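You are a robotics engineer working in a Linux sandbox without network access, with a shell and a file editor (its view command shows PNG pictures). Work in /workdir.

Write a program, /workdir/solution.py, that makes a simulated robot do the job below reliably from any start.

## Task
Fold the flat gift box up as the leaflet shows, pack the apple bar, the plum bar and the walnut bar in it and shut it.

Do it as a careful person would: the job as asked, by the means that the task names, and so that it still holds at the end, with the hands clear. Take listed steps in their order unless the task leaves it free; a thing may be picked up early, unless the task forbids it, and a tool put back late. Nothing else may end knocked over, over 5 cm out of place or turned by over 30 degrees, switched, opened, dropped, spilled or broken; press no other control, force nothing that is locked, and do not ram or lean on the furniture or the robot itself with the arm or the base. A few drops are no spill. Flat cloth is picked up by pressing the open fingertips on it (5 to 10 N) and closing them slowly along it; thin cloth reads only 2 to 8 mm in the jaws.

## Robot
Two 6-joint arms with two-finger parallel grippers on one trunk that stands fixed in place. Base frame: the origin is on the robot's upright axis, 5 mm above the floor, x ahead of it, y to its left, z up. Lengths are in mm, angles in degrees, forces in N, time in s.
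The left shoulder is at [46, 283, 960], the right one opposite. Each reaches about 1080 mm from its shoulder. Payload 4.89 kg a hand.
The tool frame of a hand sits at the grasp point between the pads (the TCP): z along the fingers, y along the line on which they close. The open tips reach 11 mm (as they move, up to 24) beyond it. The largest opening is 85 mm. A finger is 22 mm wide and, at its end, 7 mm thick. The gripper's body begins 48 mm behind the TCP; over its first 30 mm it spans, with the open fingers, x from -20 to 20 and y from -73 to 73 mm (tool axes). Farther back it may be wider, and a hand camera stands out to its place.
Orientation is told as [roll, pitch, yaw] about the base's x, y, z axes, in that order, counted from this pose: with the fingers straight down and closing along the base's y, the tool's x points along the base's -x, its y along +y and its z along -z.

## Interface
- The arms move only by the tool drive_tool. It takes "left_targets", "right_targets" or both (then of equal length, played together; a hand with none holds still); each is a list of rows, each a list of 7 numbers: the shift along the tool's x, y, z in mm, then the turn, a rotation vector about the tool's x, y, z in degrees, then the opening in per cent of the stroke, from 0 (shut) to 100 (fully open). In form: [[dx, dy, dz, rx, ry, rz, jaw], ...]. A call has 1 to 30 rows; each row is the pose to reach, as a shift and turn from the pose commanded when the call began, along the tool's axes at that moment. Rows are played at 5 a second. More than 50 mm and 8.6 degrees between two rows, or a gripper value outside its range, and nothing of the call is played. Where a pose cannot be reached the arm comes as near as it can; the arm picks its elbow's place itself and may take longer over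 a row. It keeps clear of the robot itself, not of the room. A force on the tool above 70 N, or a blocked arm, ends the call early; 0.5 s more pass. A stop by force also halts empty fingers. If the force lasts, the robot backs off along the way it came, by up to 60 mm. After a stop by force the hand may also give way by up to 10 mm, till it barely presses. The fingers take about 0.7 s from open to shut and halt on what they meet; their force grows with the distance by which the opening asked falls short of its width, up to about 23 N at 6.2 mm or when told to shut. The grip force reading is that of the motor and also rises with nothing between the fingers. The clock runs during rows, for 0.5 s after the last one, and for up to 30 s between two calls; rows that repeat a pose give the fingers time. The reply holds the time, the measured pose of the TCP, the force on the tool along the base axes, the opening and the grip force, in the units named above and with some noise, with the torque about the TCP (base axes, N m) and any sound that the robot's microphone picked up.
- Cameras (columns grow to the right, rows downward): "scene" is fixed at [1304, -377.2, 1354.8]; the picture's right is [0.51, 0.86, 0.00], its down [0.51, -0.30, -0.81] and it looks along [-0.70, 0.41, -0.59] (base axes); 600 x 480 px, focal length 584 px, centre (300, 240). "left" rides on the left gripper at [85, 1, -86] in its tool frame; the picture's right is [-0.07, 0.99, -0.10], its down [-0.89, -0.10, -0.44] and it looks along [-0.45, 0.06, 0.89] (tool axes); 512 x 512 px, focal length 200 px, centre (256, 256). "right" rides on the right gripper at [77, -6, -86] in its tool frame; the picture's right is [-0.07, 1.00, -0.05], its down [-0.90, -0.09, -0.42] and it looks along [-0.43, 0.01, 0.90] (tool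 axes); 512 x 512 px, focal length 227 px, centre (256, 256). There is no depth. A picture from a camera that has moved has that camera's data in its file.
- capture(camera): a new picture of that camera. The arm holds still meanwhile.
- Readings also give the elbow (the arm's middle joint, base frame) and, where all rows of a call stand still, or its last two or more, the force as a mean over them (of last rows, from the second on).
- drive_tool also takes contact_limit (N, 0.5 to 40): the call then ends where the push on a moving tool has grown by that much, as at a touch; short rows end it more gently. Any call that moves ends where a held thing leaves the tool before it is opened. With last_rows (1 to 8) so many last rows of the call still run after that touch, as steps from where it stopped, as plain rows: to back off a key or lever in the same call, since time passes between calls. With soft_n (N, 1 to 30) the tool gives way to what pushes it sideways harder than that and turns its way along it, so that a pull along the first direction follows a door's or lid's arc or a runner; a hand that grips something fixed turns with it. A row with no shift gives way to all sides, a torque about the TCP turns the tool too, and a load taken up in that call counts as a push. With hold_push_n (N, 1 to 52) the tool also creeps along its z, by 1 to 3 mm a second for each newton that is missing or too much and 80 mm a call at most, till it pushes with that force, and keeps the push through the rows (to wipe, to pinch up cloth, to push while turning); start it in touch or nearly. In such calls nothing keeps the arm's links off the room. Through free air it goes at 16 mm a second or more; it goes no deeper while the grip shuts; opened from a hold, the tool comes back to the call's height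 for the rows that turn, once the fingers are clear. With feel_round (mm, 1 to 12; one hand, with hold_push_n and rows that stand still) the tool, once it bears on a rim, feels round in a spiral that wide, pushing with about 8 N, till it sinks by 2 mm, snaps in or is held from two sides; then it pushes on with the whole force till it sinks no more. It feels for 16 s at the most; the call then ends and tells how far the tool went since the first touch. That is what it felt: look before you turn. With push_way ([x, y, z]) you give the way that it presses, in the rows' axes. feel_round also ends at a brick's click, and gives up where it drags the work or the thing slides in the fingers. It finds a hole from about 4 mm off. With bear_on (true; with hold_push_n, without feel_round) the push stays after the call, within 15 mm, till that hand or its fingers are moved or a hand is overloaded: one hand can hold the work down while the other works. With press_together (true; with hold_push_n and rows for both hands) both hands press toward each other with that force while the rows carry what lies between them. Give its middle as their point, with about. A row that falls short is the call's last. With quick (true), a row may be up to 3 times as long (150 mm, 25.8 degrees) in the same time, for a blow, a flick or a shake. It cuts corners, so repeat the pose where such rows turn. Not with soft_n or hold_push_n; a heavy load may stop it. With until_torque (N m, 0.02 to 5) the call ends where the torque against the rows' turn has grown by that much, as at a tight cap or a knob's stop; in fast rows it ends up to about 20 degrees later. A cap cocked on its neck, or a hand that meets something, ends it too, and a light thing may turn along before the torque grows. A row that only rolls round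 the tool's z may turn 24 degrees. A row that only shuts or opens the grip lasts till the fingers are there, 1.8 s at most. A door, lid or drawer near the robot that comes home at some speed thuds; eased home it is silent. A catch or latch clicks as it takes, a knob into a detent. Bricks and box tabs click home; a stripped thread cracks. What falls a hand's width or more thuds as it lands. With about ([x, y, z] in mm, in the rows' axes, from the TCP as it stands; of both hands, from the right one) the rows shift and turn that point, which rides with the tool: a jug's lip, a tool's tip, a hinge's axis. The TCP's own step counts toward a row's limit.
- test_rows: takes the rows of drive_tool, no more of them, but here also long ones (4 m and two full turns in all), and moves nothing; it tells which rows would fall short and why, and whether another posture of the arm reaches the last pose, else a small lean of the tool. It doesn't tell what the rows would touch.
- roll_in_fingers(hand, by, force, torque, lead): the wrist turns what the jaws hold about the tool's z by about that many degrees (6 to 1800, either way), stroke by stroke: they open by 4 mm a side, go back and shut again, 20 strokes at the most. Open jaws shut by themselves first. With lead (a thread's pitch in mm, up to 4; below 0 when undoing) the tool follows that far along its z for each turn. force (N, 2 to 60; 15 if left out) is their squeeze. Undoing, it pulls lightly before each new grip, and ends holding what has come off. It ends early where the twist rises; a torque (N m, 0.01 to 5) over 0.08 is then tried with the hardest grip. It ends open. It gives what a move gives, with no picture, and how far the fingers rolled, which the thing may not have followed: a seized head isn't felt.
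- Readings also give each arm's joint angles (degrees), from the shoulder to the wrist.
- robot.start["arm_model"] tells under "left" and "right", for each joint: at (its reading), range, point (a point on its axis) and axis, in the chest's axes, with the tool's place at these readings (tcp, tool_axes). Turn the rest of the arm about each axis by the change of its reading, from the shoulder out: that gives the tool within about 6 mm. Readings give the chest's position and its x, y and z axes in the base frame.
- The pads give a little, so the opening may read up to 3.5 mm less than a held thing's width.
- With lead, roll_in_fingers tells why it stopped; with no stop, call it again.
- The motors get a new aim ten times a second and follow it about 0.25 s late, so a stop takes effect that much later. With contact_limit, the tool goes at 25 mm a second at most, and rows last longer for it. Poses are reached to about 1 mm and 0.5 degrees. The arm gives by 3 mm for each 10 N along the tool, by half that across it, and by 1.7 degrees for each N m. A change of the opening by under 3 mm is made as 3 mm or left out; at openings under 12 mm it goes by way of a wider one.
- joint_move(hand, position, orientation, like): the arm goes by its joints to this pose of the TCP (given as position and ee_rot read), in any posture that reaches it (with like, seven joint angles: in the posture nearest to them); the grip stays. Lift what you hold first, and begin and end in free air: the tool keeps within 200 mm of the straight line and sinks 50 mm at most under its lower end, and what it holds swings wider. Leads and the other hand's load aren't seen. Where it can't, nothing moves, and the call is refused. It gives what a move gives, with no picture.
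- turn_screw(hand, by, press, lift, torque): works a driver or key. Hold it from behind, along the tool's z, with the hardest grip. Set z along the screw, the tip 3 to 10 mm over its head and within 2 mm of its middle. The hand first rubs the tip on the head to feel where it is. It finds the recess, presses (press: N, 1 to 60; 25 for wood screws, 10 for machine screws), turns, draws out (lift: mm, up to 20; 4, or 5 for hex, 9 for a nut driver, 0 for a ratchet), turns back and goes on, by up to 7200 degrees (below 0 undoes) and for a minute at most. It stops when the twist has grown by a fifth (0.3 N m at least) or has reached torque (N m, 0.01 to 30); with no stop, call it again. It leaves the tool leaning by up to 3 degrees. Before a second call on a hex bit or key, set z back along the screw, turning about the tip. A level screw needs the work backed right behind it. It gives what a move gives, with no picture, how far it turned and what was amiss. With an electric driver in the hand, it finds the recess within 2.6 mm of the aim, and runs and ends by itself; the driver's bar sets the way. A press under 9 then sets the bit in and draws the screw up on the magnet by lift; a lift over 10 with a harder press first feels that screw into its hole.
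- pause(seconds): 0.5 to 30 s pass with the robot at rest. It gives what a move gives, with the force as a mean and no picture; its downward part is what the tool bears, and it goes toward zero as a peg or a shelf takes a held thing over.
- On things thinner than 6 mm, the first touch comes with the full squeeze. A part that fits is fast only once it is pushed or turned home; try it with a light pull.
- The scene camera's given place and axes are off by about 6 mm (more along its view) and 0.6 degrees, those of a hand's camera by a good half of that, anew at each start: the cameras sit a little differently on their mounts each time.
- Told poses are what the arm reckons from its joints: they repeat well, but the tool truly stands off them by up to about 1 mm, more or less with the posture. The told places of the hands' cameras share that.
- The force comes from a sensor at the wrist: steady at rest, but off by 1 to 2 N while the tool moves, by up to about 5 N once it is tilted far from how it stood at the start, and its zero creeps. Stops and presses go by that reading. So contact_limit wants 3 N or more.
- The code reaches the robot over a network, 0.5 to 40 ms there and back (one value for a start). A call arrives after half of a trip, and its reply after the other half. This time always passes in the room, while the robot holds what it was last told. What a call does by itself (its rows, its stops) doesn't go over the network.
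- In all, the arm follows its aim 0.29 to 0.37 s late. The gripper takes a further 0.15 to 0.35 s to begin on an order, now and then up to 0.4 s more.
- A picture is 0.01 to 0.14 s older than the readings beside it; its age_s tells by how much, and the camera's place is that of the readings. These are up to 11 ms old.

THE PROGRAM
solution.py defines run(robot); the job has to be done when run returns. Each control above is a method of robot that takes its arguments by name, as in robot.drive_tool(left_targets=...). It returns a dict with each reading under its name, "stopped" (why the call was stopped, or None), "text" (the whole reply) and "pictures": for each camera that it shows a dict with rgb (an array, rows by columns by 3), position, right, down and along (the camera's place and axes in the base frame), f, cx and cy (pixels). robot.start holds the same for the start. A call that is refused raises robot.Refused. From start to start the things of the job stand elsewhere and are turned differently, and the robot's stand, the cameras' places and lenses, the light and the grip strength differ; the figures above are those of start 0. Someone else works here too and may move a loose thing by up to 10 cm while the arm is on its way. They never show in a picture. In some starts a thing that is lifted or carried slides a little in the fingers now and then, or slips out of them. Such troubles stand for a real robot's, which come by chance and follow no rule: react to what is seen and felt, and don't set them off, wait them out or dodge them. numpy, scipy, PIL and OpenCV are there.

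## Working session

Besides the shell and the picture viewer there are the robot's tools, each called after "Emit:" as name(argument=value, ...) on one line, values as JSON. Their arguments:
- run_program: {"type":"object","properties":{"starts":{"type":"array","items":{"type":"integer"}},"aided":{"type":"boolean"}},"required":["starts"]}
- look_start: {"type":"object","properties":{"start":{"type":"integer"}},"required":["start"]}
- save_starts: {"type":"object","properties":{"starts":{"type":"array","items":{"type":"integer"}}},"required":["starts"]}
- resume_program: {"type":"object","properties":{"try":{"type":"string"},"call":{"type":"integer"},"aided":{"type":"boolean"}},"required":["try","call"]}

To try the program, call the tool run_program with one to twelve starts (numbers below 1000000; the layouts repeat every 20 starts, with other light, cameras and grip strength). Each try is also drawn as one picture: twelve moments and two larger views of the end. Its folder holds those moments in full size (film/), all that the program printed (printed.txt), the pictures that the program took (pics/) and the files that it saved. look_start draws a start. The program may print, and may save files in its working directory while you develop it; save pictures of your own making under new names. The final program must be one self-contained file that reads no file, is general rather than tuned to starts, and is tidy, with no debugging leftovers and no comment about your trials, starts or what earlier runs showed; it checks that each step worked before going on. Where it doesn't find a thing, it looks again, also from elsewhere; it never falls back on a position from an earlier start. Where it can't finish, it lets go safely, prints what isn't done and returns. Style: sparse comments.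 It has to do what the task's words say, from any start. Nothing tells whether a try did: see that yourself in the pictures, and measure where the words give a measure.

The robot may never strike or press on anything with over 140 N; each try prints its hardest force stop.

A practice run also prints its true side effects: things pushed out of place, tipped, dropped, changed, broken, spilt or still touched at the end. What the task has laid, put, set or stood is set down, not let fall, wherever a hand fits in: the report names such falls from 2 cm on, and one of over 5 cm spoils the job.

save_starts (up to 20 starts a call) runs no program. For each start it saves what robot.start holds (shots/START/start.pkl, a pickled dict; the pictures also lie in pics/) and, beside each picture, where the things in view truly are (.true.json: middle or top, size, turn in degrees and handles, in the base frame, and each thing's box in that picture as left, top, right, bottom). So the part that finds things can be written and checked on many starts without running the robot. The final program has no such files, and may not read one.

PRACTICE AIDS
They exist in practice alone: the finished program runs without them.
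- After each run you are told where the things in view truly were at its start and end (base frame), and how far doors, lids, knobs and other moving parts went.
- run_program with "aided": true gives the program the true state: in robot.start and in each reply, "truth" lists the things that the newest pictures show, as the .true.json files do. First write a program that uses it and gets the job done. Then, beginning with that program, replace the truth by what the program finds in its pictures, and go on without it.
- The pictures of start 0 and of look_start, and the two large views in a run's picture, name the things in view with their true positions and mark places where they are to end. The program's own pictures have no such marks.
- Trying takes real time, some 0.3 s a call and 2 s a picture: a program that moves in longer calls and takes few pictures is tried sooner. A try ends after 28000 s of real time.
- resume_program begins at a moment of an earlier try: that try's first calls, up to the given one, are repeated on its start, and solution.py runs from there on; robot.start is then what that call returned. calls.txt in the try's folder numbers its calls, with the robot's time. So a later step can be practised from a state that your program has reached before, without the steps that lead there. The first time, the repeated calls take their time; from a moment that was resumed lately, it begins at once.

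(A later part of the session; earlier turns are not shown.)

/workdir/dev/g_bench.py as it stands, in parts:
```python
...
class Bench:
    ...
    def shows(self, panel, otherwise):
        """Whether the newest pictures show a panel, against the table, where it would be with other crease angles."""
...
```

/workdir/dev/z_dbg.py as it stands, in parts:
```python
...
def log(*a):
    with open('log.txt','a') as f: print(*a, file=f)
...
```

Emit:
run_program(starts=[41,42,43,44,45,46,47,48,49,50,51,55], aided=true)

```text
start 41: the program ran to its end; ended at 677 s after 395 calls; force stops 0; side effects: none; picture: runs/052_start41/film.png
truly, at the start (base frame, mm): flat gift box middle [708.0, -16.0, 749.0], turned -73.0 degrees; apple bar middle [531.0, 221.0, 757.0], turned 157.0 degrees; flat gift box inside top [710.0, -16.0, 751.0], turned -73.0 degrees; plum bar middle [721.0, 227.0, 757.0], turned -8.0 degrees; walnut bar middle [433.0, 154.0, 757.0], turned -158.0 degrees; leaflet middle [575.0, 405.0, 881.0], turned 8.0 degrees; flat gift box right front ear middle [632.0, -150.0, 749.0], turned to -0.0 degrees (shut 90.0, open 0.0); flat gift box wall top middle [576.0, -57.0, 749.0], turned to -0.0 degrees (shut 90.0, open 0.0); flat gift box front wall middle [602.0, -49.0, 749.0], turned to -0.0 degrees (shut 90.0, open 0.0); flat gift box inner wall middle [550.0, -65.0, 749.0], turned to 0.0 degrees (shut 90.0, open 0.0); flat gift box right side middle [739.0, -117.0, 749.0], turned to 0.0 degrees (shut 90.0, open 0.0); flat gift box left front ear middle [570.0, 52.0, 749.0], turned to -0.0 degrees (shut 90.0, open 0.0); flat gift box left side middle [677.0, 85.0, 749.0], turned to 0.0 degrees (shut 90.0, open 0.0); flat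 gift box right back ear middle [845.0, -84.0, 749.0], turned to 0.0 degrees (shut 90.0, open 0.0); flat gift box back wall middle [814.0, 17.0, 749.0], turned to -0.0 degrees (shut 90.0, open 0.0); flat gift box left back ear middle [782.0, 117.0, 749.0], turned to 0.0 degrees (shut 90.0, open 0.0)
truly, at the end (base frame, mm): leaflet middle [575.0, 405.0, 881.0], turned 8.0 degrees
truly, parts that move: flat gift box right front ear turns from 90 (shut) to 0 (open) degrees: -0 at the start, -53.6 to 153.7 on the way, 89.6 at the end; flat gift box wall top turns from 90 (shut) to 0 (open) degrees: -0 at the start, -0 to 92.7 on the way, 89.6 at the end; flat gift box front wall turns from 90 (shut) to 0 (open) degrees: -0 at the start, -0 to 90.6 on the way, 89.4 at the end; flat gift box inner wall turns from 90 (shut) to 0 (open) degrees: 0 at the start, 0 to 115.3 on the way, 89.5 at the end; flat gift box right side turns from 90 (shut) to 0 (open) degrees: 0 at the start, 0 to 153.2 on the way, 89.6 at the end; flat gift box left front ear turns from 90 (shut) to 0 (open) degrees: -0 at the start, -58.3 to 153.6 on the way, 89.6 at the end; flat gift box left side turns from 90 (shut) to 0 (open) degrees: 0 at the start, 0 to 154.6 on the way, 89.9 at the end; flat gift box right back ear turns from 90 (shut) to 0 (open) degrees: 0 at the start, -53.5 to 161.9 on the way, 90.1 at the end

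start 42: the program ran to its end; ended at 470 s after 296 calls; force stops 2, the hardest at 142 N; side effects: none; picture: runs/052_start42/film.png
truly, at the start (base frame, mm): flat gift box middle [625.0, -230.0, 751.0], turned 85.0 degrees; apple bar middle [457.0, -8.0, 759.0], turned 15.0 degrees; flat gift box inside top [623.0, -229.0, 753.0], turned 85.0 degrees; plum bar middle [604.0, -49.0, 759.0], turned -26.0 degrees; walnut bar middle [853.0, -88.0, 759.0], turned -36.0 degrees; leaflet middle [658.0, 130.0, 882.0], turned -14.0 degrees; flat gift box left back ear middle [506.0, -325.0, 751.0], turned to 0.0 degrees (shut 90.0, open 0.0); flat gift box left lid wing middle [398.0, -306.0, 751.0], turned to 0.0 degrees (shut 90.0, open 0.0); flat gift box left side middle [616.0, -335.0, 751.0], turned to 0.0 degrees (shut 90.0, open 0.0); flat gift box back wall middle [514.0, -220.0, 751.0], turned to -0.0 degrees (shut 90.0, open 0.0); flat gift box lid middle [409.0, -211.0, 751.0], turned to 0.0 degrees (shut 90.0, open 0.0); flat gift box left front ear middle [728.0, -344.0, 751.0], turned to -0.0 degrees (shut 90.0, open 0.0); flat gift box right back ear middle [524.0, -115.0, 751.0], turned to 0.0 degrees (shut 90.0, open 0.0); flat gift box lid flap middle [309.0, -203.0, 751.0], turned to -0.0 degrees (shut 90.0, open 0.0); flat gift box right side middle [634.0, -124.0, 751.0], turned to 0.0 degrees (shut 90.0, open 0.0); flat gift box right lid wing middle [414.0, -116.0, 751.0], turned to 0.0 degrees (shut 90.0, open 0.0)
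truly, at the end (base frame, mm): flat gift box middle [569.0, -203.0, 751.0], turned 86.0 degrees; apple bar middle [457.0, -8.0, 759.0], turned 15.0 degrees; flat gift box inside top [567.0, -203.0, 753.0], turned 86.0 degrees; plum bar middle [604.0, -49.0, 759.0], turned -26.0 degrees; walnut bar middle [853.0, -88.0, 759.0], turned -36.0 degrees; flat gift box left back ear middle [482.0, -251.0, 775.0], turned to 90.0 degrees (shut 90.0, open 0.0); flat gift box left side middle [563.0, -284.0, 775.0], turned to 91.0 degrees (shut 90.0, open 0.0); flat gift box left lid wing middle [343.0, -282.0, 754.0], turned to 0.1 degrees (shut 90.0, open 0.0); leaflet middle [658.0, 130.0, 882.0], turned -14.0 degrees; flat gift box back wall middle [458.0, -195.0, 752.0], turned to 1.9 degrees (shut 90.0, open 0.0)
truly, parts that move: flat gift box left back ear turns from 90 (shut) to 0 (open) degrees: 0 at the start, -60.6 to 160 on the way, 90 at the end; flat gift box left lid wing turns from 90 (shut) to 0 (open) degrees: 0 at the start, 0 to 0.1 on the way, 0.1 at the end; flat gift box left side turns from 90 (shut) to 0 (open) degrees: 0 at the start, 0 to 155.3 on the way, 91 at the end; flat gift box back wall turns from 90 (shut) to 0 (open) degrees: -0 at the start, -0.7 to 87.6 on the way, 1.9 at the end; flat gift box lid turns from 90 (shut) to 0 (open) degrees: 0 at the start, -1.3 to 2.3 on the way, -0.9 at the end; flat gift box left front ear turns from 90 (shut) to 0 (open) degrees: -0 at the start, -60.7 to 154.9 on the way, 89.6 at the end; flat gift box right back ear turns from 90 (shut) to 0 (open) degrees: 0 at the start, -52.6 to 161.5 on the way, 89.4 at the end; flat gift box lid flap turns from 90 (shut) to 0 (open) degrees: -0 at the start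, -6.8 to 135.3 on the way, 76.6 at the end
FAILED the right hand was held up
Could not take the left hand clear: the left hand was held up.

start 43: the program ran to its end; ended at 611 s after 351 calls; force stops 0; side effects: none; picture: runs/052_start43/film.png
truly, at the start (base frame, mm): flat gift box middle [510.0, -74.0, 742.0], turned -153.0 degrees; apple bar middle [639.0, 59.0, 749.0], turned 119.0 degrees; flat gift box inside top [511.0, -76.0, 744.0], turned -153.0 degrees; plum bar middle [526.0, 163.0, 749.0], turned 148.0 degrees; walnut bar middle [720.0, -5.0, 749.0], turned -109.0 degrees; leaflet middle [709.0, 237.0, 874.0], turned -27.0 degrees; flat gift box back wall middle [561.0, -173.0, 742.0], turned to -0.0 degrees (shut 90.0, open 0.0); flat gift box right back ear middle [466.0, -220.0, 742.0], turned to 0.0 degrees (shut 90.0, open 0.0); flat gift box left front ear middle [554.0, 74.0, 742.0], turned to -0.0 degrees (shut 90.0, open 0.0); flat gift box lid middle [608.0, -267.0, 742.0], turned to 0.0 degrees (shut 90.0, open 0.0); flat gift box right lid wing middle [524.0, -313.0, 742.0], turned to 0.0 degrees (shut 90.0, open 0.0); flat gift box right side middle [416.0, -122.0, 742.0], turned to 0.0 degrees (shut 90.0, open 0.0); flat gift box left back ear middle [654.0, -125.0, 742.0], turned to 0.0 degrees (shut 90.0, open 0.0); flat gift box inner wall middle [436.0, 73.0, 742.0], turned to 0.0 degrees (shut 90.0, open 0.0); flat gift box left lid wing middle [695.0, -227.0, 742.0], turned to 0.0 degrees (shut 90.0, open 0.0); flat gift box left side middle [605.0, -27.0, 742.0], turned to 0.0 degrees (shut 90.0, open 0.0)
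truly, at the end (base frame, mm): flat gift box inside top [514.0, -71.0, 744.0], turned -122.0 degrees; leaflet middle [709.0, 237.0, 874.0], turned -27.0 degrees
truly, parts that move: flat gift box back wall turns from 90 (shut) to 0 (open) degrees: -0 at the start, -0.5 to 90.6 on the way, 90.3 at the end; flat gift box right back ear turns from 90 (shut) to 0 (open) degrees: 0 at the start, -61.7 to 164.4 on the way, 92.5 at the end; flat gift box left front ear turns from 90 (shut) to 0 (open) degrees: -0 at the start, -42.5 to 153 on the way, 89.6 at the end; flat gift box lid turns from 90 (shut) to 0 (open) degrees: 0 at the start, -1.2 to 90.3 on the way, 90.3 at the end; flat gift box right lid wing turns from 90 (shut) to 0 (open) degrees: 0 at the start, 0 to 147.7 on the way, 87.9 at the end; flat gift box right side turns from 90 (shut) to 0 (open) degrees: 0 at the start, 0 to 155.6 on the way, 90.1 at the end; flat gift box left back ear turns from 90 (shut) to 0 (open) degrees: 0 at the start, -42.4 to 161.3 on the way, 91.8 at the end; flat gift box inner wall turns from 90 (shut) to 0 (open) degrees: 0 at the start, 0 to 124.7 on the way, 88.7 at the end

start 44: the program ran to its end; ended at 648 s after 370 calls; force stops 0; side effects: none; picture: runs/052_start44/film.png
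truly, at the start (base frame, mm): flat gift box middle [680.0, -235.0, 746.0], turned -89.0 degrees; apple bar middle [536.0, -10.0, 754.0], turned 57.0 degrees; flat gift box inside top [682.0, -235.0, 748.0], turned -89.0 degrees; plum bar middle [915.0, -20.0, 754.0], turned 91.0 degrees; walnut bar middle [814.0, -30.0, 754.0], turned 76.0 degrees; leaflet middle [654.0, 181.0, 878.0], turned -14.0 degrees; flat gift box wall top middle [542.0, -238.0, 746.0], turned to -0.0 degrees (shut 90.0, open 0.0); flat gift box inner wall middle [515.0, -238.0, 746.0], turned to 0.0 degrees (shut 90.0, open 0.0); flat gift box right front ear middle [570.0, -343.0, 746.0], turned to -0.0 degrees (shut 90.0, open 0.0); flat gift box front wall middle [569.0, -237.0, 746.0], turned to -0.0 degrees (shut 90.0, open 0.0); flat gift box right side middle [682.0, -340.0, 746.0], turned to 0.0 degrees (shut 90.0, open 0.0); flat gift box left front ear middle [565.0, -132.0, 746.0], turned to -0.0 degrees (shut 90.0, open 0.0); flat gift box left side middle [677.0, -129.0, 746.0], turned to 0.0 degrees (shut 90.0, open 0.0); flat gift box right back ear middle [792.0, -338.0, 746.0], turned to 0.0 degrees (shut 90.0, open 0.0); flat gift box back wall middle [791.0, -232.0, 746.0], turned to -0.0 degrees (shut 90.0, open 0.0); flat gift box left back ear middle [788.0, -127.0, 746.0], turned to 0.0 degrees (shut 90.0, open 0.0)
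truly, at the end (base frame, mm): flat gift box right lid wing middle [494.0, -275.0, 776.0], turned to 87.8 degrees (shut 90.0, open 0.0); flat gift box right side middle [491.0, -278.0, 771.0], turned to 89.8 degrees (shut 90.0, open 0.0); leaflet middle [654.0, 181.0, 878.0], turned -14.0 degrees; flat gift box lid middle [511.0, -199.0, 794.0], turned to 89.8 degrees (shut 90.0, open 0.0); flat gift box wall top middle [425.0, -182.0, 795.0], turned to 89.2 degrees (shut 90.0, open 0.0); flat gift box lid flap middle [432.0, -183.0, 774.0], turned to 90.5 degrees (shut 90.0, open 0.0); flat gift box inner wall middle [429.0, -183.0, 771.0], turned to 90.0 degrees (shut 90.0, open 0.0); flat gift box front wall middle [422.0, -181.0, 771.0], turned to 89.4 degrees (shut 90.0, open 0.0); flat gift box back wall middle [592.0, -214.0, 771.0], turned to 90.4 degrees (shut 90.0, open 0.0)
truly, parts that move: flat gift box wall top turns from 90 (shut) to 0 (open) degrees: -0 at the start, -0 to 92.3 on the way, 89.2 at the end; flat gift box inner wall turns from 90 (shut) to 0 (open) degrees: 0 at the start, 0 to 126.5 on the way, 90 at the end; flat gift box right front ear turns from 90 (shut) to 0 (open) degrees: -0 at the start, -59.2 to 152.2 on the way, 89.6 at the end; flat gift box front wall turns from 90 (shut) to 0 (open) degrees: -0 at the start, -0 to 90.6 on the way, 89.4 at the end; flat gift box right side turns from 90 (shut) to 0 (open) degrees: 0 at the start, 0 to 154.9 on the way, 89.8 at the end; flat gift box left front ear turns from 90 (shut) to 0 (open) degrees: -0 at the start, -52.4 to 152.8 on the way, 89.6 at the end; flat gift box left side turns from 90 (shut) to 0 (open) degrees: 0 at the start, 0 to 152.9 on the way, 89.8 at the end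; flat gift box right back ear turns from 90 (shut) to 0 (open) degrees: 0 at the start, -59.2 to 161.8 on the way, 91.2 at the end

start 45: the program ran to its end; ended at 690 s after 401 calls; force stops 0; side effects: none; picture: runs/052_start45/film.png
truly, at the start (base frame, mm): flat gift box middle [480.0, -259.0, 747.0], turned -80.0 degrees; apple bar middle [624.0, -68.0, 754.0], turned -10.0 degrees; flat gift box inside top [482.0, -259.0, 749.0], turned -80.0 degrees; plum bar middle [366.0, 36.0, 754.0], turned -46.0 degrees; walnut bar middle [751.0, -66.0, 754.0], turned 123.0 degrees; flat gift box right side middle [498.0, -363.0, 747.0], turned to 0.0 degrees (shut 90.0, open 0.0); flat gift box right front ear middle [387.0, -382.0, 747.0], turned to -0.0 degrees (shut 90.0, open 0.0); leaflet middle [630.0, 150.0, 878.0], turned -8.0 degrees; flat gift box right back ear middle [607.0, -344.0, 747.0], turned to 0.0 degrees (shut 90.0, open 0.0); flat gift box front wall middle [371.0, -278.0, 747.0], turned to -0.0 degrees (shut 90.0, open 0.0); flat gift box wall top middle [344.0, -282.0, 747.0], turned to -0.0 degrees (shut 90.0, open 0.0); flat gift box inner wall middle [318.0, -287.0, 747.0], turned to 0.0 degrees (shut 90.0, open 0.0); flat gift box back wall middle [590.0, -240.0, 747.0], turned to -0.0 degrees (shut 90.0, open 0.0); flat gift box right lid wing middle [713.0, -316.0, 747.0], turned to 0.0 degrees (shut 90.0, open 0.0); flat gift box left side middle [463.0, -155.0, 747.0], turned to 0.0 degrees (shut 90.0, open 0.0); flat gift box left front ear middle [352.0, -174.0, 747.0], turned to -0.0 degrees (shut 90.0, open 0.0)
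truly, at the end (base frame, mm): flat gift box inside top [471.0, -205.0, 749.0], turned -106.0 degrees; flat gift box right lid wing middle [450.0, -280.0, 776.0], turned to 87.8 degrees (shut 90.0, open 0.0); flat gift box right side middle [447.0, -283.0, 771.0], turned to 89.8 degrees (shut 90.0, open 0.0); flat gift box lid middle [474.0, -206.0, 795.0], turned to 89.7 degrees (shut 90.0, open 0.0); leaflet middle [630.0, 150.0, 878.0], turned -8.0 degrees; flat gift box wall top middle [389.0, -182.0, 795.0], turned to 90.1 degrees (shut 90.0, open 0.0); flat gift box back wall middle [552.0, -228.0, 771.0], turned to 90.4 degrees (shut 90.0, open 0.0); flat gift box lid flap middle [396.0, -184.0, 775.0], turned to 90.6 degrees (shut 90.0, open 0.0); flat gift box inner wall middle [392.0, -183.0, 772.0], turned to 89.0 degrees (shut 90.0, open 0.0); flat gift box front wall middle [386.0, -181.0, 771.0], turned to 89.4 degrees (shut 90.0, open 0.0)
truly, parts that move: flat gift box right side turns from 90 (shut) to 0 (open) degrees: 0 at the start, 0 to 155.5 on the way, 89.8 at the end; flat gift box right front ear turns from 90 (shut) to 0 (open) degrees: -0 at the start, -61.5 to 153.2 on the way, 89.6 at the end; flat gift box right back ear turns from 90 (shut) to 0 (open) degrees: 0 at the start, -61.5 to 161.8 on the way, 91.3 at the end; flat gift box front wall turns from 90 (shut) to 0 (open) degrees: -0 at the start, -0 to 90.6 on the way, 89.4 at the end; flat gift box wall top turns from 90 (shut) to 0 (open) degrees: -0 at the start, -0.4 to 93.3 on the way, 90.1 at the end; flat gift box inner wall turns from 90 (shut) to 0 (open) degrees: 0 at the start, 0 to 130.5 on the way, 89 at the end; flat gift box back wall turns from 90 (shut) to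 0 (open) degrees: -0 at the start, -0 to 90.6 on the way, 90.4 at the end; flat gift box right lid wing turns from 90 (shut) to 0 (open) degrees: 0 at the start, 0 to 142.8 on the way, 87.8 at the end

start 46: the program ran to its end; ended at 662 s after 378 calls; force stops 0; side effects: none; picture: runs/052_start46/film.png
truly, at the start (base frame, mm): flat gift box middle [668.0, -134.0, 737.0], turned 68.0 degrees; apple bar middle [897.0, -22.0, 744.0], turned -99.0 degrees; flat gift box inside top [666.0, -133.0, 738.0], turned 68.0 degrees; plum bar middle [528.0, 188.0, 744.0], turned -37.0 degrees; walnut bar middle [678.0, 126.0, 744.0], turned -175.0 degrees; flat gift box left front ear middle [732.0, -274.0, 737.0], turned to -0.0 degrees (shut 90.0, open 0.0); flat gift box left side middle [628.0, -231.0, 737.0], turned to 0.0 degrees (shut 90.0, open 0.0); flat gift box front wall middle [770.0, -176.0, 737.0], turned to -0.0 degrees (shut 90.0, open 0.0); flat gift box wall top middle [796.0, -186.0, 737.0], turned to -0.0 degrees (shut 90.0, open 0.0); flat gift box left back ear middle [526.0, -189.0, 737.0], turned to 0.0 degrees (shut 90.0, open 0.0); flat gift box inner wall middle [821.0, -196.0, 737.0], turned to 0.0 degrees (shut 90.0, open 0.0); leaflet middle [793.0, 275.0, 868.0], turned -32.0 degrees; flat gift box right lid wing middle [501.0, 38.0, 737.0], turned to 0.0 degrees (shut 90.0, open 0.0); flat gift box back wall middle [565.0, -92.0, 737.0], turned to -0.0 degrees (shut 90.0, open 0.0); flat gift box right front ear middle [812.0, -78.0, 737.0], turned to -0.0 degrees (shut 90.0, open 0.0); flat gift box right back ear middle [606.0, 6.0, 737.0], turned to 0.0 degrees (shut 90.0, open 0.0)
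truly, at the end (base frame, mm): 
truly, parts that move: flat gift box left front ear turns from 90 (shut) to 0 (open) degrees: -0 at the start, -53.9 to 154.3 on the way, 89.6 at the end; flat gift box left side turns from 90 (shut) to 0 (open) degrees: 0 at the start, 0 to 153.2 on the way, 90.3 at the end; flat gift box front wall turns from 90 (shut) to 0 (open) degrees: -0 at the start, -0 to 90.6 on the way, 89.4 at the end; flat gift box wall top turns from 90 (shut) to 0 (open) degrees: -0 at the start, -0.2 to 95.1 on the way, 90.4 at the end; flat gift box left back ear turns from 90 (shut) to 0 (open) degrees: 0 at the start, -53.8 to 160.6 on the way, 90.6 at the end; flat gift box inner wall turns from 90 (shut) to 0 (open) degrees: 0 at the start, 0 to 127.7 on the way, 88.8 at the end; flat gift box right lid wing turns from 90 (shut) to 0 (open) degrees: 0 at the start, 0 to 143.4 on the way, 87.9 at the end; flat gift box back wall turns from 90 (shut) to 0 (open) degrees: -0 at the start, -1.4 to 90.5 on the way, 89.8 at the end

start 47: the program ran to its end; ended at 649 s after 354 calls; force stops 0; side effects: none; picture: runs/052_start47/film.png
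truly, at the start (base frame, mm): flat gift box middle [564.0, -34.0, 741.0], turned -103.0 degrees; apple bar middle [587.0, 174.0, 748.0], turned 2.0 degrees; flat gift box inside top [566.0, -34.0, 742.0], turned -103.0 degrees; plum bar middle [746.0, 202.0, 748.0], turned -117.0 degrees; walnut bar middle [494.0, 213.0, 748.0], turned 25.0 degrees; leaflet middle [554.0, 384.0, 872.0], turned 13.0 degrees; flat gift box right side middle [541.0, -137.0, 741.0], turned to 0.0 degrees (shut 90.0, open 0.0); flat gift box right back ear middle [648.0, -161.0, 741.0], turned to 0.0 degrees (shut 90.0, open 0.0); flat gift box back wall middle [672.0, -58.0, 741.0], turned to -0.0 degrees (shut 90.0, open 0.0); flat gift box right front ear middle [431.0, -112.0, 741.0], turned to -0.0 degrees (shut 90.0, open 0.0); flat gift box right lid wing middle [757.0, -175.0, 741.0], turned to 0.0 degrees (shut 90.0, open 0.0); flat gift box front wall middle [456.0, -9.0, 741.0], turned to -0.0 degrees (shut 90.0, open 0.0); flat gift box wall top middle [429.0, -3.0, 741.0], turned to -0.0 degrees (shut 90.0, open 0.0); flat gift box lid middle [775.0, -81.0, 741.0], turned to 0.0 degrees (shut 90.0, open 0.0); flat gift box left side middle [587.0, 69.0, 741.0], turned to 0.0 degrees (shut 90.0, open 0.0); flat gift box inner wall middle [403.0, 3.0, 741.0], turned to 0.0 degrees (shut 90.0, open 0.0)
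truly, at the end (base frame, mm): leaflet middle [554.0, 384.0, 872.0], turned 13.0 degrees
truly, parts that move: flat gift box right side turns from 90 (shut) to 0 (open) degrees: 0 at the start, 0 to 155.6 on the way, 90.1 at the end; flat gift box right back ear turns from 90 (shut) to 0 (open) degrees: 0 at the start, -61.6 to 162 on the way, 91.5 at the end; flat gift box back wall turns from 90 (shut) to 0 (open) degrees: -0 at the start, -0.8 to 90.5 on the way, 90.3 at the end; flat gift box right front ear turns from 90 (shut) to 0 (open) degrees: -0 at the start, -61.6 to 153.7 on the way, 89.6 at the end; flat gift box right lid wing turns from 90 (shut) to 0 (open) degrees: 0 at the start, 0 to 143.6 on the way, 87.9 at the end; flat gift box front wall turns from 90 (shut) to 0 (open) degrees: -0 at the start, -0 to 90.6 on the way, 89.4 at the end; flat gift box wall top turns from 90 (shut) to 0 (open) degrees: -0 at the start, -0 to 98.5 on the way, 91.7 at the end; flat gift box lid turns from 90 (shut) to 0 (open) degrees: 0 at the start, -1.3 to 90.4 on the way, 90.4 at the end

start 48: the program ran to its end; ended at 659 s after 372 calls; force stops 0; side effects: none; picture: runs/052_start48/film.png
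truly, at the start (base frame, mm): flat gift box middle [423.0, -217.0, 748.0], turned -105.0 degrees; apple bar middle [453.0, 5.0, 756.0], turned 150.0 degrees; flat gift box inside top [425.0, -217.0, 750.0], turned -105.0 degrees; plum bar middle [786.0, -59.0, 756.0], turned 142.0 degrees; walnut bar middle [618.0, -29.0, 756.0], turned -169.0 degrees; leaflet middle [599.0, 165.0, 879.0], turned -16.0 degrees; flat gift box right back ear middle [502.0, -347.0, 748.0], turned to 0.0 degrees (shut 90.0, open 0.0); flat gift box right lid wing middle [610.0, -366.0, 748.0], turned to 0.0 degrees (shut 90.0, open 0.0); flat gift box right side middle [396.0, -319.0, 748.0], turned to 0.0 degrees (shut 90.0, open 0.0); flat gift box back wall middle [530.0, -246.0, 748.0], turned to -0.0 degrees (shut 90.0, open 0.0); flat gift box lid middle [632.0, -273.0, 748.0], turned to 0.0 degrees (shut 90.0, open 0.0); flat gift box lid flap middle [730.0, -299.0, 748.0], turned to 0.0 degrees (shut 90.0, open 0.0); flat gift box right front ear middle [287.0, -290.0, 748.0], turned to -0.0 degrees (shut 90.0, open 0.0); flat gift box left lid wing middle [660.0, -181.0, 748.0], turned to 0.0 degrees (shut 90.0, open 0.0); flat gift box left back ear middle [557.0, -144.0, 748.0], turned to 0.0 degrees (shut 90.0, open 0.0); flat gift box left side middle [450.0, -115.0, 748.0], turned to 0.0 degrees (shut 90.0, open 0.0)
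truly, at the end (base frame, mm): flat gift box inside top [497.0, -212.0, 750.0], turned -102.0 degrees; flat gift box right lid wing middle [481.0, -288.0, 777.0], turned to 87.9 degrees (shut 90.0, open 0.0); flat gift box right side middle [478.0, -291.0, 772.0], turned to 90.3 degrees (shut 90.0, open 0.0); leaflet middle [599.0, 165.0, 879.0], turned -16.0 degrees; flat gift box lid middle [500.0, -212.0, 796.0], turned to 90.7 degrees (shut 90.0, open 0.0); flat gift box wall top middle [413.0, -194.0, 796.0], turned to 90.2 degrees (shut 90.0, open 0.0); flat gift box lid flap middle [421.0, -195.0, 775.0], turned to 89.4 degrees (shut 90.0, open 0.0); flat gift box inner wall middle [417.0, -194.0, 773.0], turned to 88.9 degrees (shut 90.0, open 0.0); flat gift box front wall middle [410.0, -193.0, 772.0], turned to 89.4 degrees (shut 90.0, open 0.0); flat gift box back wall middle [580.0, -230.0, 772.0], turned to 89.8 degrees (shut 90.0, open 0.0)
truly, parts that move: flat gift box right back ear turns from 90 (shut) to 0 (open) degrees: 0 at the start, -63.4 to 160.9 on the way, 90.8 at the end; flat gift box right lid wing turns from 90 (shut) to 0 (open) degrees: 0 at the start, 0 to 143.2 on the way, 87.9 at the end; flat gift box right side turns from 90 (shut) to 0 (open) degrees: 0 at the start, 0 to 156.1 on the way, 90.3 at the end; flat gift box back wall turns from 90 (shut) to 0 (open) degrees: -0 at the start, -0.1 to 90.6 on the way, 89.8 at the end; flat gift box lid turns from 90 (shut) to 0 (open) degrees: 0 at the start, -1.2 to 90.7 on the way, 90.7 at the end; flat gift box lid flap turns from 90 (shut) to 0 (open) degrees: 0 at the start, 0 to 136.1 on the way, 89.4 at the end; flat gift box right front ear turns from 90 (shut) to 0 (open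) degrees: -0 at the start, -63.4 to 152.4 on the way, 89.6 at the end; flat gift box left lid wing turns from 90 (shut) to 0 (open) degrees: 0 at the start, 0 to 142.3 on the way, 88 at the end

start 49: the program ran to its end; ended at 654 s after 369 calls; force stops 0; side effects: none; picture: runs/052_start49/film.png
truly, at the start (base frame, mm): flat gift box middle [658.0, -171.0, 743.0], turned -89.0 degrees; apple bar middle [549.0, 22.0, 750.0], turned -61.0 degrees; flat gift box inside top [660.0, -171.0, 745.0], turned -89.0 degrees; plum bar middle [652.0, 35.0, 750.0], turned 92.0 degrees; walnut bar middle [883.0, 17.0, 750.0], turned -104.0 degrees; leaflet middle [701.0, 211.0, 874.0], turned -2.0 degrees; flat gift box right front ear middle [548.0, -280.0, 743.0], turned to -0.0 degrees (shut 90.0, open 0.0); flat gift box right side middle [661.0, -277.0, 743.0], turned to 0.0 degrees (shut 90.0, open 0.0); flat gift box right back ear middle [771.0, -274.0, 743.0], turned to 0.0 degrees (shut 90.0, open 0.0); flat gift box front wall middle [547.0, -174.0, 743.0], turned to -0.0 degrees (shut 90.0, open 0.0); flat gift box wall top middle [520.0, -175.0, 743.0], turned to -0.0 degrees (shut 90.0, open 0.0); flat gift box inner wall middle [493.0, -175.0, 743.0], turned to 0.0 degrees (shut 90.0, open 0.0); flat gift box left side middle [655.0, -66.0, 743.0], turned to 0.0 degrees (shut 90.0, open 0.0); flat gift box left front ear middle [543.0, -69.0, 743.0], turned to -0.0 degrees (shut 90.0, open 0.0); flat gift box left back ear middle [766.0, -63.0, 743.0], turned to 0.0 degrees (shut 90.0, open 0.0); flat gift box back wall middle [769.0, -169.0, 743.0], turned to -0.0 degrees (shut 90.0, open 0.0)
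truly, at the end (base frame, mm): flat gift box right lid wing middle [507.0, -264.0, 771.0], turned to 87.8 degrees (shut 90.0, open 0.0); flat gift box right side middle [504.0, -268.0, 767.0], turned to 89.6 degrees (shut 90.0, open 0.0); flat gift box lid middle [524.0, -188.0, 790.0], turned to 90.6 degrees (shut 90.0, open 0.0); flat gift box wall top middle [437.0, -172.0, 791.0], turned to 87.9 degrees (shut 90.0, open 0.0); leaflet middle [701.0, 211.0, 874.0], turned -2.0 degrees; flat gift box lid flap middle [444.0, -173.0, 769.0], turned to 89.6 degrees (shut 90.0, open 0.0); flat gift box inner wall middle [441.0, -173.0, 768.0], turned to 91.3 degrees (shut 90.0, open 0.0); flat gift box front wall middle [434.0, -171.0, 767.0], turned to 89.4 degrees (shut 90.0, open 0.0)
truly, parts that move: flat gift box right front ear turns from 90 (shut) to 0 (open) degrees: -0 at the start, -54.4 to 153.8 on the way, 89.6 at the end; flat gift box right side turns from 90 (shut) to 0 (open) degrees: 0 at the start, 0 to 153.4 on the way, 89.6 at the end; flat gift box right back ear turns from 90 (shut) to 0 (open) degrees: 0 at the start, -54.4 to 161.9 on the way, 91.3 at the end; flat gift box front wall turns from 90 (shut) to 0 (open) degrees: -0 at the start, -0 to 90.6 on the way, 89.4 at the end; flat gift box wall top turns from 90 (shut) to 0 (open) degrees: -0 at the start, -0 to 91.2 on the way, 87.9 at the end; flat gift box inner wall turns from 90 (shut) to 0 (open) degrees: 0 at the start, 0 to 128 on the way, 91.3 at the end; flat gift box left side turns from 90 (shut) to 0 (open) degrees: 0 at the start, 0 to 154.4 on the way, 90.5 at the end; flat gift box left front ear turns from 90 (shut) to 0 (open) degrees: -0 at the start, -57.7 to 153.7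 on the way, 89.6 at the end

start 50: the program ran to its end; ended at 609 s after 357 calls; force stops 0; side effects: none; picture: runs/052_start50/film.png
truly, at the start (base frame, mm): flat gift box middle [672.0, -142.0, 737.0], turned -50.0 degrees; apple bar middle [774.0, 172.0, 744.0], turned -2.0 degrees; flat gift box inside top [673.0, -141.0, 739.0], turned -50.0 degrees; plum bar middle [671.0, 85.0, 744.0], turned 11.0 degrees; walnut bar middle [463.0, 65.0, 744.0], turned -169.0 degrees; leaflet middle [612.0, 298.0, 869.0], turned 11.0 degrees; flat gift box right side middle [740.0, -222.0, 737.0], turned to 0.0 degrees (shut 90.0, open 0.0); flat gift box right front ear middle [655.0, -295.0, 737.0], turned to -0.0 degrees (shut 90.0, open 0.0); flat gift box front wall middle [587.0, -214.0, 737.0], turned to -0.0 degrees (shut 90.0, open 0.0); flat gift box wall top middle [566.0, -232.0, 737.0], turned to -0.0 degrees (shut 90.0, open 0.0); flat gift box inner wall middle [546.0, -249.0, 737.0], turned to 0.0 degrees (shut 90.0, open 0.0); flat gift box right back ear middle [824.0, -151.0, 737.0], turned to 0.0 degrees (shut 90.0, open 0.0); flat gift box back wall middle [756.0, -70.0, 737.0], turned to -0.0 degrees (shut 90.0, open 0.0); flat gift box left side middle [603.0, -62.0, 737.0], turned to 0.0 degrees (shut 90.0, open 0.0); flat gift box left front ear middle [518.0, -135.0, 737.0], turned to -0.0 degrees (shut 90.0, open 0.0); flat gift box left back ear middle [687.0, 10.0, 737.0], turned to 0.0 degrees (shut 90.0, open 0.0)
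truly, at the end (base frame, mm): leaflet middle [612.0, 298.0, 869.0], turned 11.0 degrees; flat gift box right lid wing middle [529.0, -202.0, 767.0], turned to 87.8 degrees (shut 90.0, open 0.0); flat gift box right side middle [527.0, -206.0, 762.0], turned to 89.8 degrees (shut 90.0, open 0.0)
truly, parts that move: flat gift box right side turns from 90 (shut) to 0 (open) degrees: 0 at the start, 0 to 154 on the way, 89.8 at the end; flat gift box right front ear turns from 90 (shut) to 0 (open) degrees: -0 at the start, -56.4 to 152.7 on the way, 89.6 at the end; flat gift box front wall turns from 90 (shut) to 0 (open) degrees: -0 at the start, -0 to 90.6 on the way, 89.4 at the end; flat gift box wall top turns from 90 (shut) to 0 (open) degrees: -0 at the start, -0 to 92.5 on the way, 89.2 at the end; flat gift box inner wall turns from 90 (shut) to 0 (open) degrees: 0 at the start, 0 to 127.5 on the way, 89.9 at the end; flat gift box right back ear turns from 90 (shut) to 0 (open) degrees: 0 at the start, -56.4 to 161.5 on the way, 90.7 at the end; flat gift box back wall turns from 90 (shut) to 0 (open) degrees: -0 at the start, -0.1 to 90.6 on the way, 90 at the end; flat gift box left side turns from 90 (shut) to 0 (open) degrees: 0 at the start, 0 to 155.9 on the way, 90.6 at the end

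start 51: the program ran to its end; ended at 624 s after 370 calls; force stops 0; side effects: none; picture: runs/052_start51/film.png
truly, at the start (base frame, mm): flat gift box middle [548.0, -312.0, 738.0], turned -100.0 degrees; apple bar middle [699.0, -55.0, 745.0], turned -141.0 degrees; flat gift box inside top [549.0, -313.0, 740.0], turned -100.0 degrees; plum bar middle [512.0, -19.0, 745.0], turned 166.0 degrees; walnut bar middle [909.0, -127.0, 745.0], turned 55.0 degrees; leaflet middle [672.0, 117.0, 869.0], turned -8.0 degrees; flat gift box right side middle [530.0, -417.0, 738.0], turned to 0.0 degrees (shut 90.0, open 0.0); flat gift box right front ear middle [419.0, -397.0, 738.0], turned to -0.0 degrees (shut 90.0, open 0.0); flat gift box right back ear middle [639.0, -435.0, 738.0], turned to 0.0 degrees (shut 90.0, open 0.0); flat gift box front wall middle [439.0, -294.0, 738.0], turned to -0.0 degrees (shut 90.0, open 0.0); flat gift box wall top middle [412.0, -289.0, 738.0], turned to -0.0 degrees (shut 90.0, open 0.0); flat gift box back wall middle [657.0, -331.0, 738.0], turned to -0.0 degrees (shut 90.0, open 0.0); flat gift box inner wall middle [385.0, -284.0, 738.0], turned to 0.0 degrees (shut 90.0, open 0.0); flat gift box left side middle [566.0, -208.0, 738.0], turned to 0.0 degrees (shut 90.0, open 0.0); flat gift box right lid wing middle [748.0, -444.0, 738.0], turned to 0.0 degrees (shut 90.0, open 0.0); flat gift box left front ear middle [455.0, -189.0, 738.0], turned to -0.0 degrees (shut 90.0, open 0.0)
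truly, at the end (base frame, mm): flat gift box right lid wing middle [465.0, -308.0, 767.0], turned to 87.8 degrees (shut 90.0, open 0.0); flat gift box right side middle [463.0, -311.0, 762.0], turned to 89.8 degrees (shut 90.0, open 0.0); flat gift box lid middle [485.0, -233.0, 786.0], turned to 90.5 degrees (shut 90.0, open 0.0); flat gift box wall top middle [399.0, -213.0, 786.0], turned to 90.4 degrees (shut 90.0, open 0.0); flat gift box lid flap middle [406.0, -215.0, 765.0], turned to 89.7 degrees (shut 90.0, open 0.0); flat gift box back wall middle [565.0, -251.0, 762.0], turned to 90.0 degrees (shut 90.0, open 0.0); flat gift box inner wall middle [403.0, -214.0, 763.0], turned to 88.8 degrees (shut 90.0, open 0.0); flat gift box front wall middle [396.0, -213.0, 762.0], turned to 89.4 degrees (shut 90.0, open 0.0)
truly, parts that move: flat gift box right side turns from 90 (shut) to 0 (open) degrees: 0 at the start, 0 to 154.5 on the way, 89.8 at the end; flat gift box right front ear turns from 90 (shut) to 0 (open) degrees: -0 at the start, -58.2 to 154.8 on the way, 89.6 at the end; flat gift box right back ear turns from 90 (shut) to 0 (open) degrees: 0 at the start, -58.1 to 164 on the way, 92.4 at the end; flat gift box front wall turns from 90 (shut) to 0 (open) degrees: -0 at the start, -0 to 90.6 on the way, 89.4 at the end; flat gift box wall top turns from 90 (shut) to 0 (open) degrees: -0 at the start, -0 to 93.9 on the way, 90.4 at the end; flat gift box back wall turns from 90 (shut) to 0 (open) degrees: -0 at the start, -0.1 to 90.6 on the way, 90 at the end; flat gift box inner wall turns from 90 (shut) to 0 (open) degrees: 0 at the start, 0 to 127.9 on the way, 88.8 at the end; flat gift box left side turns from 90 (shut) to 0 (open)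 degrees: 0 at the start, 0 to 153.2 on the way, 90.4 at the end

start 55: the program ran to its end; ended at 677 s after 393 calls; force stops 0; side effects: none; picture: runs/052_start55/film.png
truly, at the start (base frame, mm): flat gift box middle [377.0, -64.0, 739.0], turned -73.0 degrees; apple bar middle [514.0, 144.0, 746.0], turned -164.0 degrees; flat gift box inside top [379.0, -64.0, 740.0], turned -73.0 degrees; plum bar middle [781.0, 73.0, 746.0], turned 79.0 degrees; walnut bar middle [628.0, 162.0, 746.0], turned -177.0 degrees; flat gift box right back ear middle [513.0, -133.0, 739.0], turned to 0.0 degrees (shut 90.0, open 0.0); flat gift box right lid wing middle [615.0, -93.0, 739.0], turned to 0.0 degrees (shut 90.0, open 0.0); flat gift box right side middle [408.0, -165.0, 739.0], turned to 0.0 degrees (shut 90.0, open 0.0); flat gift box back wall middle [483.0, -32.0, 739.0], turned to -0.0 degrees (shut 90.0, open 0.0); flat gift box lid middle [584.0, -2.0, 739.0], turned to 0.0 degrees (shut 90.0, open 0.0); flat gift box lid flap middle [681.0, 27.0, 739.0], turned to 0.0 degrees (shut 90.0, open 0.0); leaflet middle [511.0, 327.0, 870.0], turned 1.0 degrees; flat gift box left side middle [347.0, 37.0, 739.0], turned to 0.0 degrees (shut 90.0, open 0.0); flat gift box left lid wing middle [560.0, 91.0, 739.0], turned to 0.0 degrees (shut 90.0, open 0.0); flat gift box left back ear middle [452.0, 68.0, 739.0], turned to 0.0 degrees (shut 90.0, open 0.0); flat gift box right front ear middle [300.0, -198.0, 739.0], turned to -0.0 degrees (shut 90.0, open 0.0)
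truly, at the end (base frame, mm): leaflet middle [511.0, 327.0, 870.0], turned 1.0 degrees; flat gift box wall top middle [447.0, -165.0, 787.0], turned to 90.1 degrees (shut 90.0, open 0.0); flat gift box right lid wing middle [556.0, -201.0, 767.0], turned to 88.0 degrees (shut 90.0, open 0.0); flat gift box right side middle [556.0, -205.0, 763.0], turned to 90.7 degrees (shut 90.0, open 0.0)
truly, parts that move: flat gift box right back ear turns from 90 (shut) to 0 (open) degrees: 0 at the start, -63.5 to 161.3 on the way, 91 at the end; flat gift box right lid wing turns from 90 (shut) to 0 (open) degrees: 0 at the start, 0 to 143.3 on the way, 88 at the end; flat gift box right side turns from 90 (shut) to 0 (open) degrees: 0 at the start, 0 to 156.2 on the way, 90.7 at the end; flat gift box back wall turns from 90 (shut) to 0 (open) degrees: -0 at the start, -0.3 to 90.6 on the way, 90.4 at the end; flat gift box lid turns from 90 (shut) to 0 (open) degrees: 0 at the start, -1.3 to 90.1 on the way, 90.1 at the end; flat gift box lid flap turns from 90 (shut) to 0 (open) degrees: 0 at the start, 0 to 137.7 on the way, 90.1 at the end; flat gift box left side turns from 90 (shut) to 0 (open) degrees: 0 at the start, 0 to 153.6 on the way, 89.8 at the end; flat gift box left lid wing turns from 90 (shut) to 0 (open) degrees: 0 at the start, 0 to 142.6 on the way, 87.8 at the end
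```

```bash
cd /workdir && cat > dev/sm <<'E'
#!/bin/bash
# sm [run number]: one summary per start
cd /workdir; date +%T; n=${1:-$(ls runs | tail -1 | cut -c1-3)}
for d in runs/${n}_*; do L=$d/log.txt
 echo "${d#runs/} $(grep -h STEP $L | tail -1 | cut -d' ' -f2) $(grep -h 'FAILED\|DONE' $L | tr '\n' ' ')$(grep -h '^END' $L | tr ' ' '\n' | awk -F= 'NF>1&&($2<87||$2>93){printf $0" "} NF>1{n++} END{printf "n"n}')$(for k in a p w; do grep -o " $k([^)]*)" $L | tail -1 | tr -d '\n'; done) BW$(sed -n '/^STEP 4/,/^STEP 5/p' $L | grep -o 'BW=[0-9]*' | cut -c4- | sort -n | tail -1) pry$(grep -c ' pry ' $L) take$(grep -c ' take ' $L) $(grep -o 'out of reach\|thud\|LEAF\|leant\|passed its limit\|ease_tabs\|shows.*True\|seek_around\|look_around' $L | sort | uniq -c | tr -s ' \n' ' ')"; done
E
dev/sm
```

```text
17:04:40
052_start41 10 DONE n14 a(0,-45,13,178d) p(1,-9,13,-2d) w(-4,44,13,-180d) BW90 pry29 take12  2 ease_tabs 
052_start42 5 FAILED the right hand was held up LID=0 BW=2 RW=81 FLAP=77 n13 BW88 pry30 take0  2 passed its limit 
052_start43 10 DONE n14 a(-2,-45,11,180d) p(2,-9,11,-180d) w(-4,45,11,-0d) BW90 pry25 take9 
052_start44 10 DONE n14 a(-1,-46,13,180d) p(2,-9,13,-180d) w(2,47,13,-180d) BW88 pry29 take9 
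052_start45 10 DONE n14 a(-2,-45,12,1d) p(1,-10,12,-1d) w(-2,43,12,180d) BW88 pry29 take12 
052_start46 10 DONE n14 a(0,-44,11,-180d) p(3,-7,11,180d) w(5,47,11,179d) BW90 pry27 take9 
052_start47 10 DONE n14 a(-2,-45,12,-1d) p(3,-8,12,-1d) w(0,43,12,180d) BW90 pry27 take9  2 ease_tabs 
052_start48 10 DONE n14 a(2,-45,13,180d) p(2,-10,13,-180d) w(0,40,13,-1d) BW89 pry28 take9 
052_start49 10 DONE n14 a(3,-45,12,0d) p(-5,-10,12,-180d) w(4,43,12,-1d) BW90 pry29 take9 
052_start50 10 DONE n14 a(2,-46,12,1d) p(-1,-10,12,-179d) w(0,43,12,180d) BW90 pry28 take9 
052_start51 10 DONE n14 a(3,-45,12,-0d) p(2,-10,12,180d) w(1,43,12,179d) BW89 pry29 take9 
052_start55 10 DONE n14 a(-2,-43,13,180d) p(3,-10,13,180d) w(-1,40,13,180d) BW89 pry26 take9 
```

```bash
cd /workdir && dev/st 052_start42 4 130 230 | grep -v 'agreement' | tail -48; tail -8 runs/052_start42/log.txt | cut -c1-300
```

```text
233 fold_back 367s l(80,112,95) F(-5,-6,1) g3 | B(-1,86,92,0d,tilt90) LID=2 BW=88 LBE=90 RBE=89
234 fold_back 370s l(80,112,95) F(-5,-6,1) g3 r(-14,199,7) F(0,4,38) g48 |
235 fold_back 374s l(81,-4,30) F(-0,-0,4) g3 | B(-1,-1,4,0d,tilt1) LID=0 BW=1
236 fold_back 378s l(81,-4,29) F(-0,-0,4) g3 r(-14,199,7) F(0,4,37) g48 |
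237 fold_back 379s l(81,-4,28) F(2,-0,1) g30 |
238 fold_back 380s l(81,-4,80) F(1,-0,0) g30 |
STEP 5 238 folding the lid's wings and flap
239 pry 384s l(131,230,39) F(0,-0,-0) |
240 approach 385s l(132,231,1) F(0,-0,-0) |
241 approach 387s l(132,230,0) F(1,0,9) |
242 pry 389s l(125,231,0) F(21,1,7) |
243 pry 393s l(110,231,31) F(20,2,14) | RW=50
244 pry 394s l(140,231,39) F(0,-0,-0) | RW=22
   track 1.7 err(-1'3,-2'1,2'5,-0'1)
248 fold_up 399s l(65,230,18) F(3,0,3) | RW=141
249 fold_up 403s l(65,230,18) F(2,-0,3) r(-14,198,7) F(-6,5,37) g48 |
250 fold_up 406s l(131,230,74) F(-0,-0,-0) | RW=81
   shows ('wing', 1) False
252 pry 409s l(14,353,39) F(-0,-0,0) |
253 approach 410s l(14,352,1) F(0,-0,0) |
254 approach 412s l(14,352,-3) F(0,-0,0) |
255 approach 413s l(14,352,11) F(0,-0,-0) |
256 approach 414s l(14,322,4) F(0,-0,0) |
257 approach 415s l(14,322,1) F(-0,1,5) | FLAP=-7
258 approach 416s l(14,352,11) F(0,-0,-0) | FLAP=-1
259 pry 419s l(15,344,-4) F(2,13,-0) | B(-2,-4,5,-0d,tilt1) FLAP=-3
260 pry 420s l(15,342,-4) F(2,17,-0) | B(-2,-6,5,-0d,tilt1)
261 pry 421s l(15,342,-4) F(2,16,-0) |
262 pry 425s l(14,325,24) F(0,6,3) | B(-3,-8,5,-0d,tilt1) FLAP=54
263 pry 426s l(14,360,39) F(0,-1,-0) | FLAP=25
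   track 5.5 err(-1'6,-2'9,3'5,-0'1)
270 fold_up 432s l(14,287,22) F(0,1,2) | B(-2,-3,5,0d,tilt1) FLAP=135
271 fold_up 436s l(14,287,22) F(0,1,2) r(-13,199,7) F(-1,-2,33) g49 |
272 fold_up 438s l(14,353,73) F(-0,-0,-0) | FLAP=77
   shows flap False
274 let_go 440s r(-13,204,81) F(0,1,0) g53 | B(-1,-4,3,0d) LID=-1
275 hold 442s r(-134,199,95) F(0,1,-0) |
276 hold 446s l(14,200,78) F(0,-0,-0) g45 |
   track 3.2 err(-0'7,-0'7,1'5,0'0)
279 hold 448s l(14,200,9) F(0,-0,-0) g45 | B(-0,-1,3,0d)
280 hold 450s l(14,199,7) F(3,2,26) g47 | B(-0,-1,5,0d,tilt1) LID=0
281 hold 450s l(14,199,7) F(2,3,35) g48 |
   track 3.6 err(-2'0,-2'9,3'8,-0'5)
287 pry 453s r(-131,230,40) F(-0,1,0) | B(-2,-3,6,-0d,tilt1)
288 approach 454s r(-131,230,1) F(0,0,-0) |
289 approach 456s r(-131,231,1) F(-0,3,-2) |  stopped in row 3 (right hand): the force on the tool passed its limit at 142 N (the readings are from after the stop); the commanded pose is now the measured on
FAILED the right hand was held up
END LS=91 LBE=90 LFE=90 RS=90 RBE=89 RFE=90 IW=88 WT=91 FW=90 LID=0 BW=2 RW=81 FLAP=77
290 lift_off 456s l(14.5,197.5,8.3) F(0.5,-0.4,0.6) g45 | BW=2 stops so far: 2, the hardest at 142 N stopped in row 1 (right hand): the force on the tool passed its limit at 73 N (the readings are from after the stop); the commanded pose is now the measured one
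291 lift_off 458s r(-131.8,230.1,1.1) F(0.2,0.7,0.0) g20 | stops so far: 2, the hardest at 142 N
292 lift_off 460s r(-131.7,230.0,197.1) F(0.2,0.6,-0.9) g20 | stops so far: 2, the hardest at 142 N
293 park 466s l(590.3,173.6,316.6) F(0.1,-0.5,-0.5) | B(-3,-4,3,-0d) stops so far: 2, the hardest at 142 N
294 park 470s r(-288.6,116.2,316.8) F(-0.2,0.9,-0.6) | stops so far: 2, the hardest at 142 N
295 run cap scene |
296 run cap right |
END LS=91 LBE=90 LFE=90 RS=90 RBE=89 RFE=90 IW=88 WT=91 FW=90 LID=0 BW=2 RW=81 FLAP=77
```

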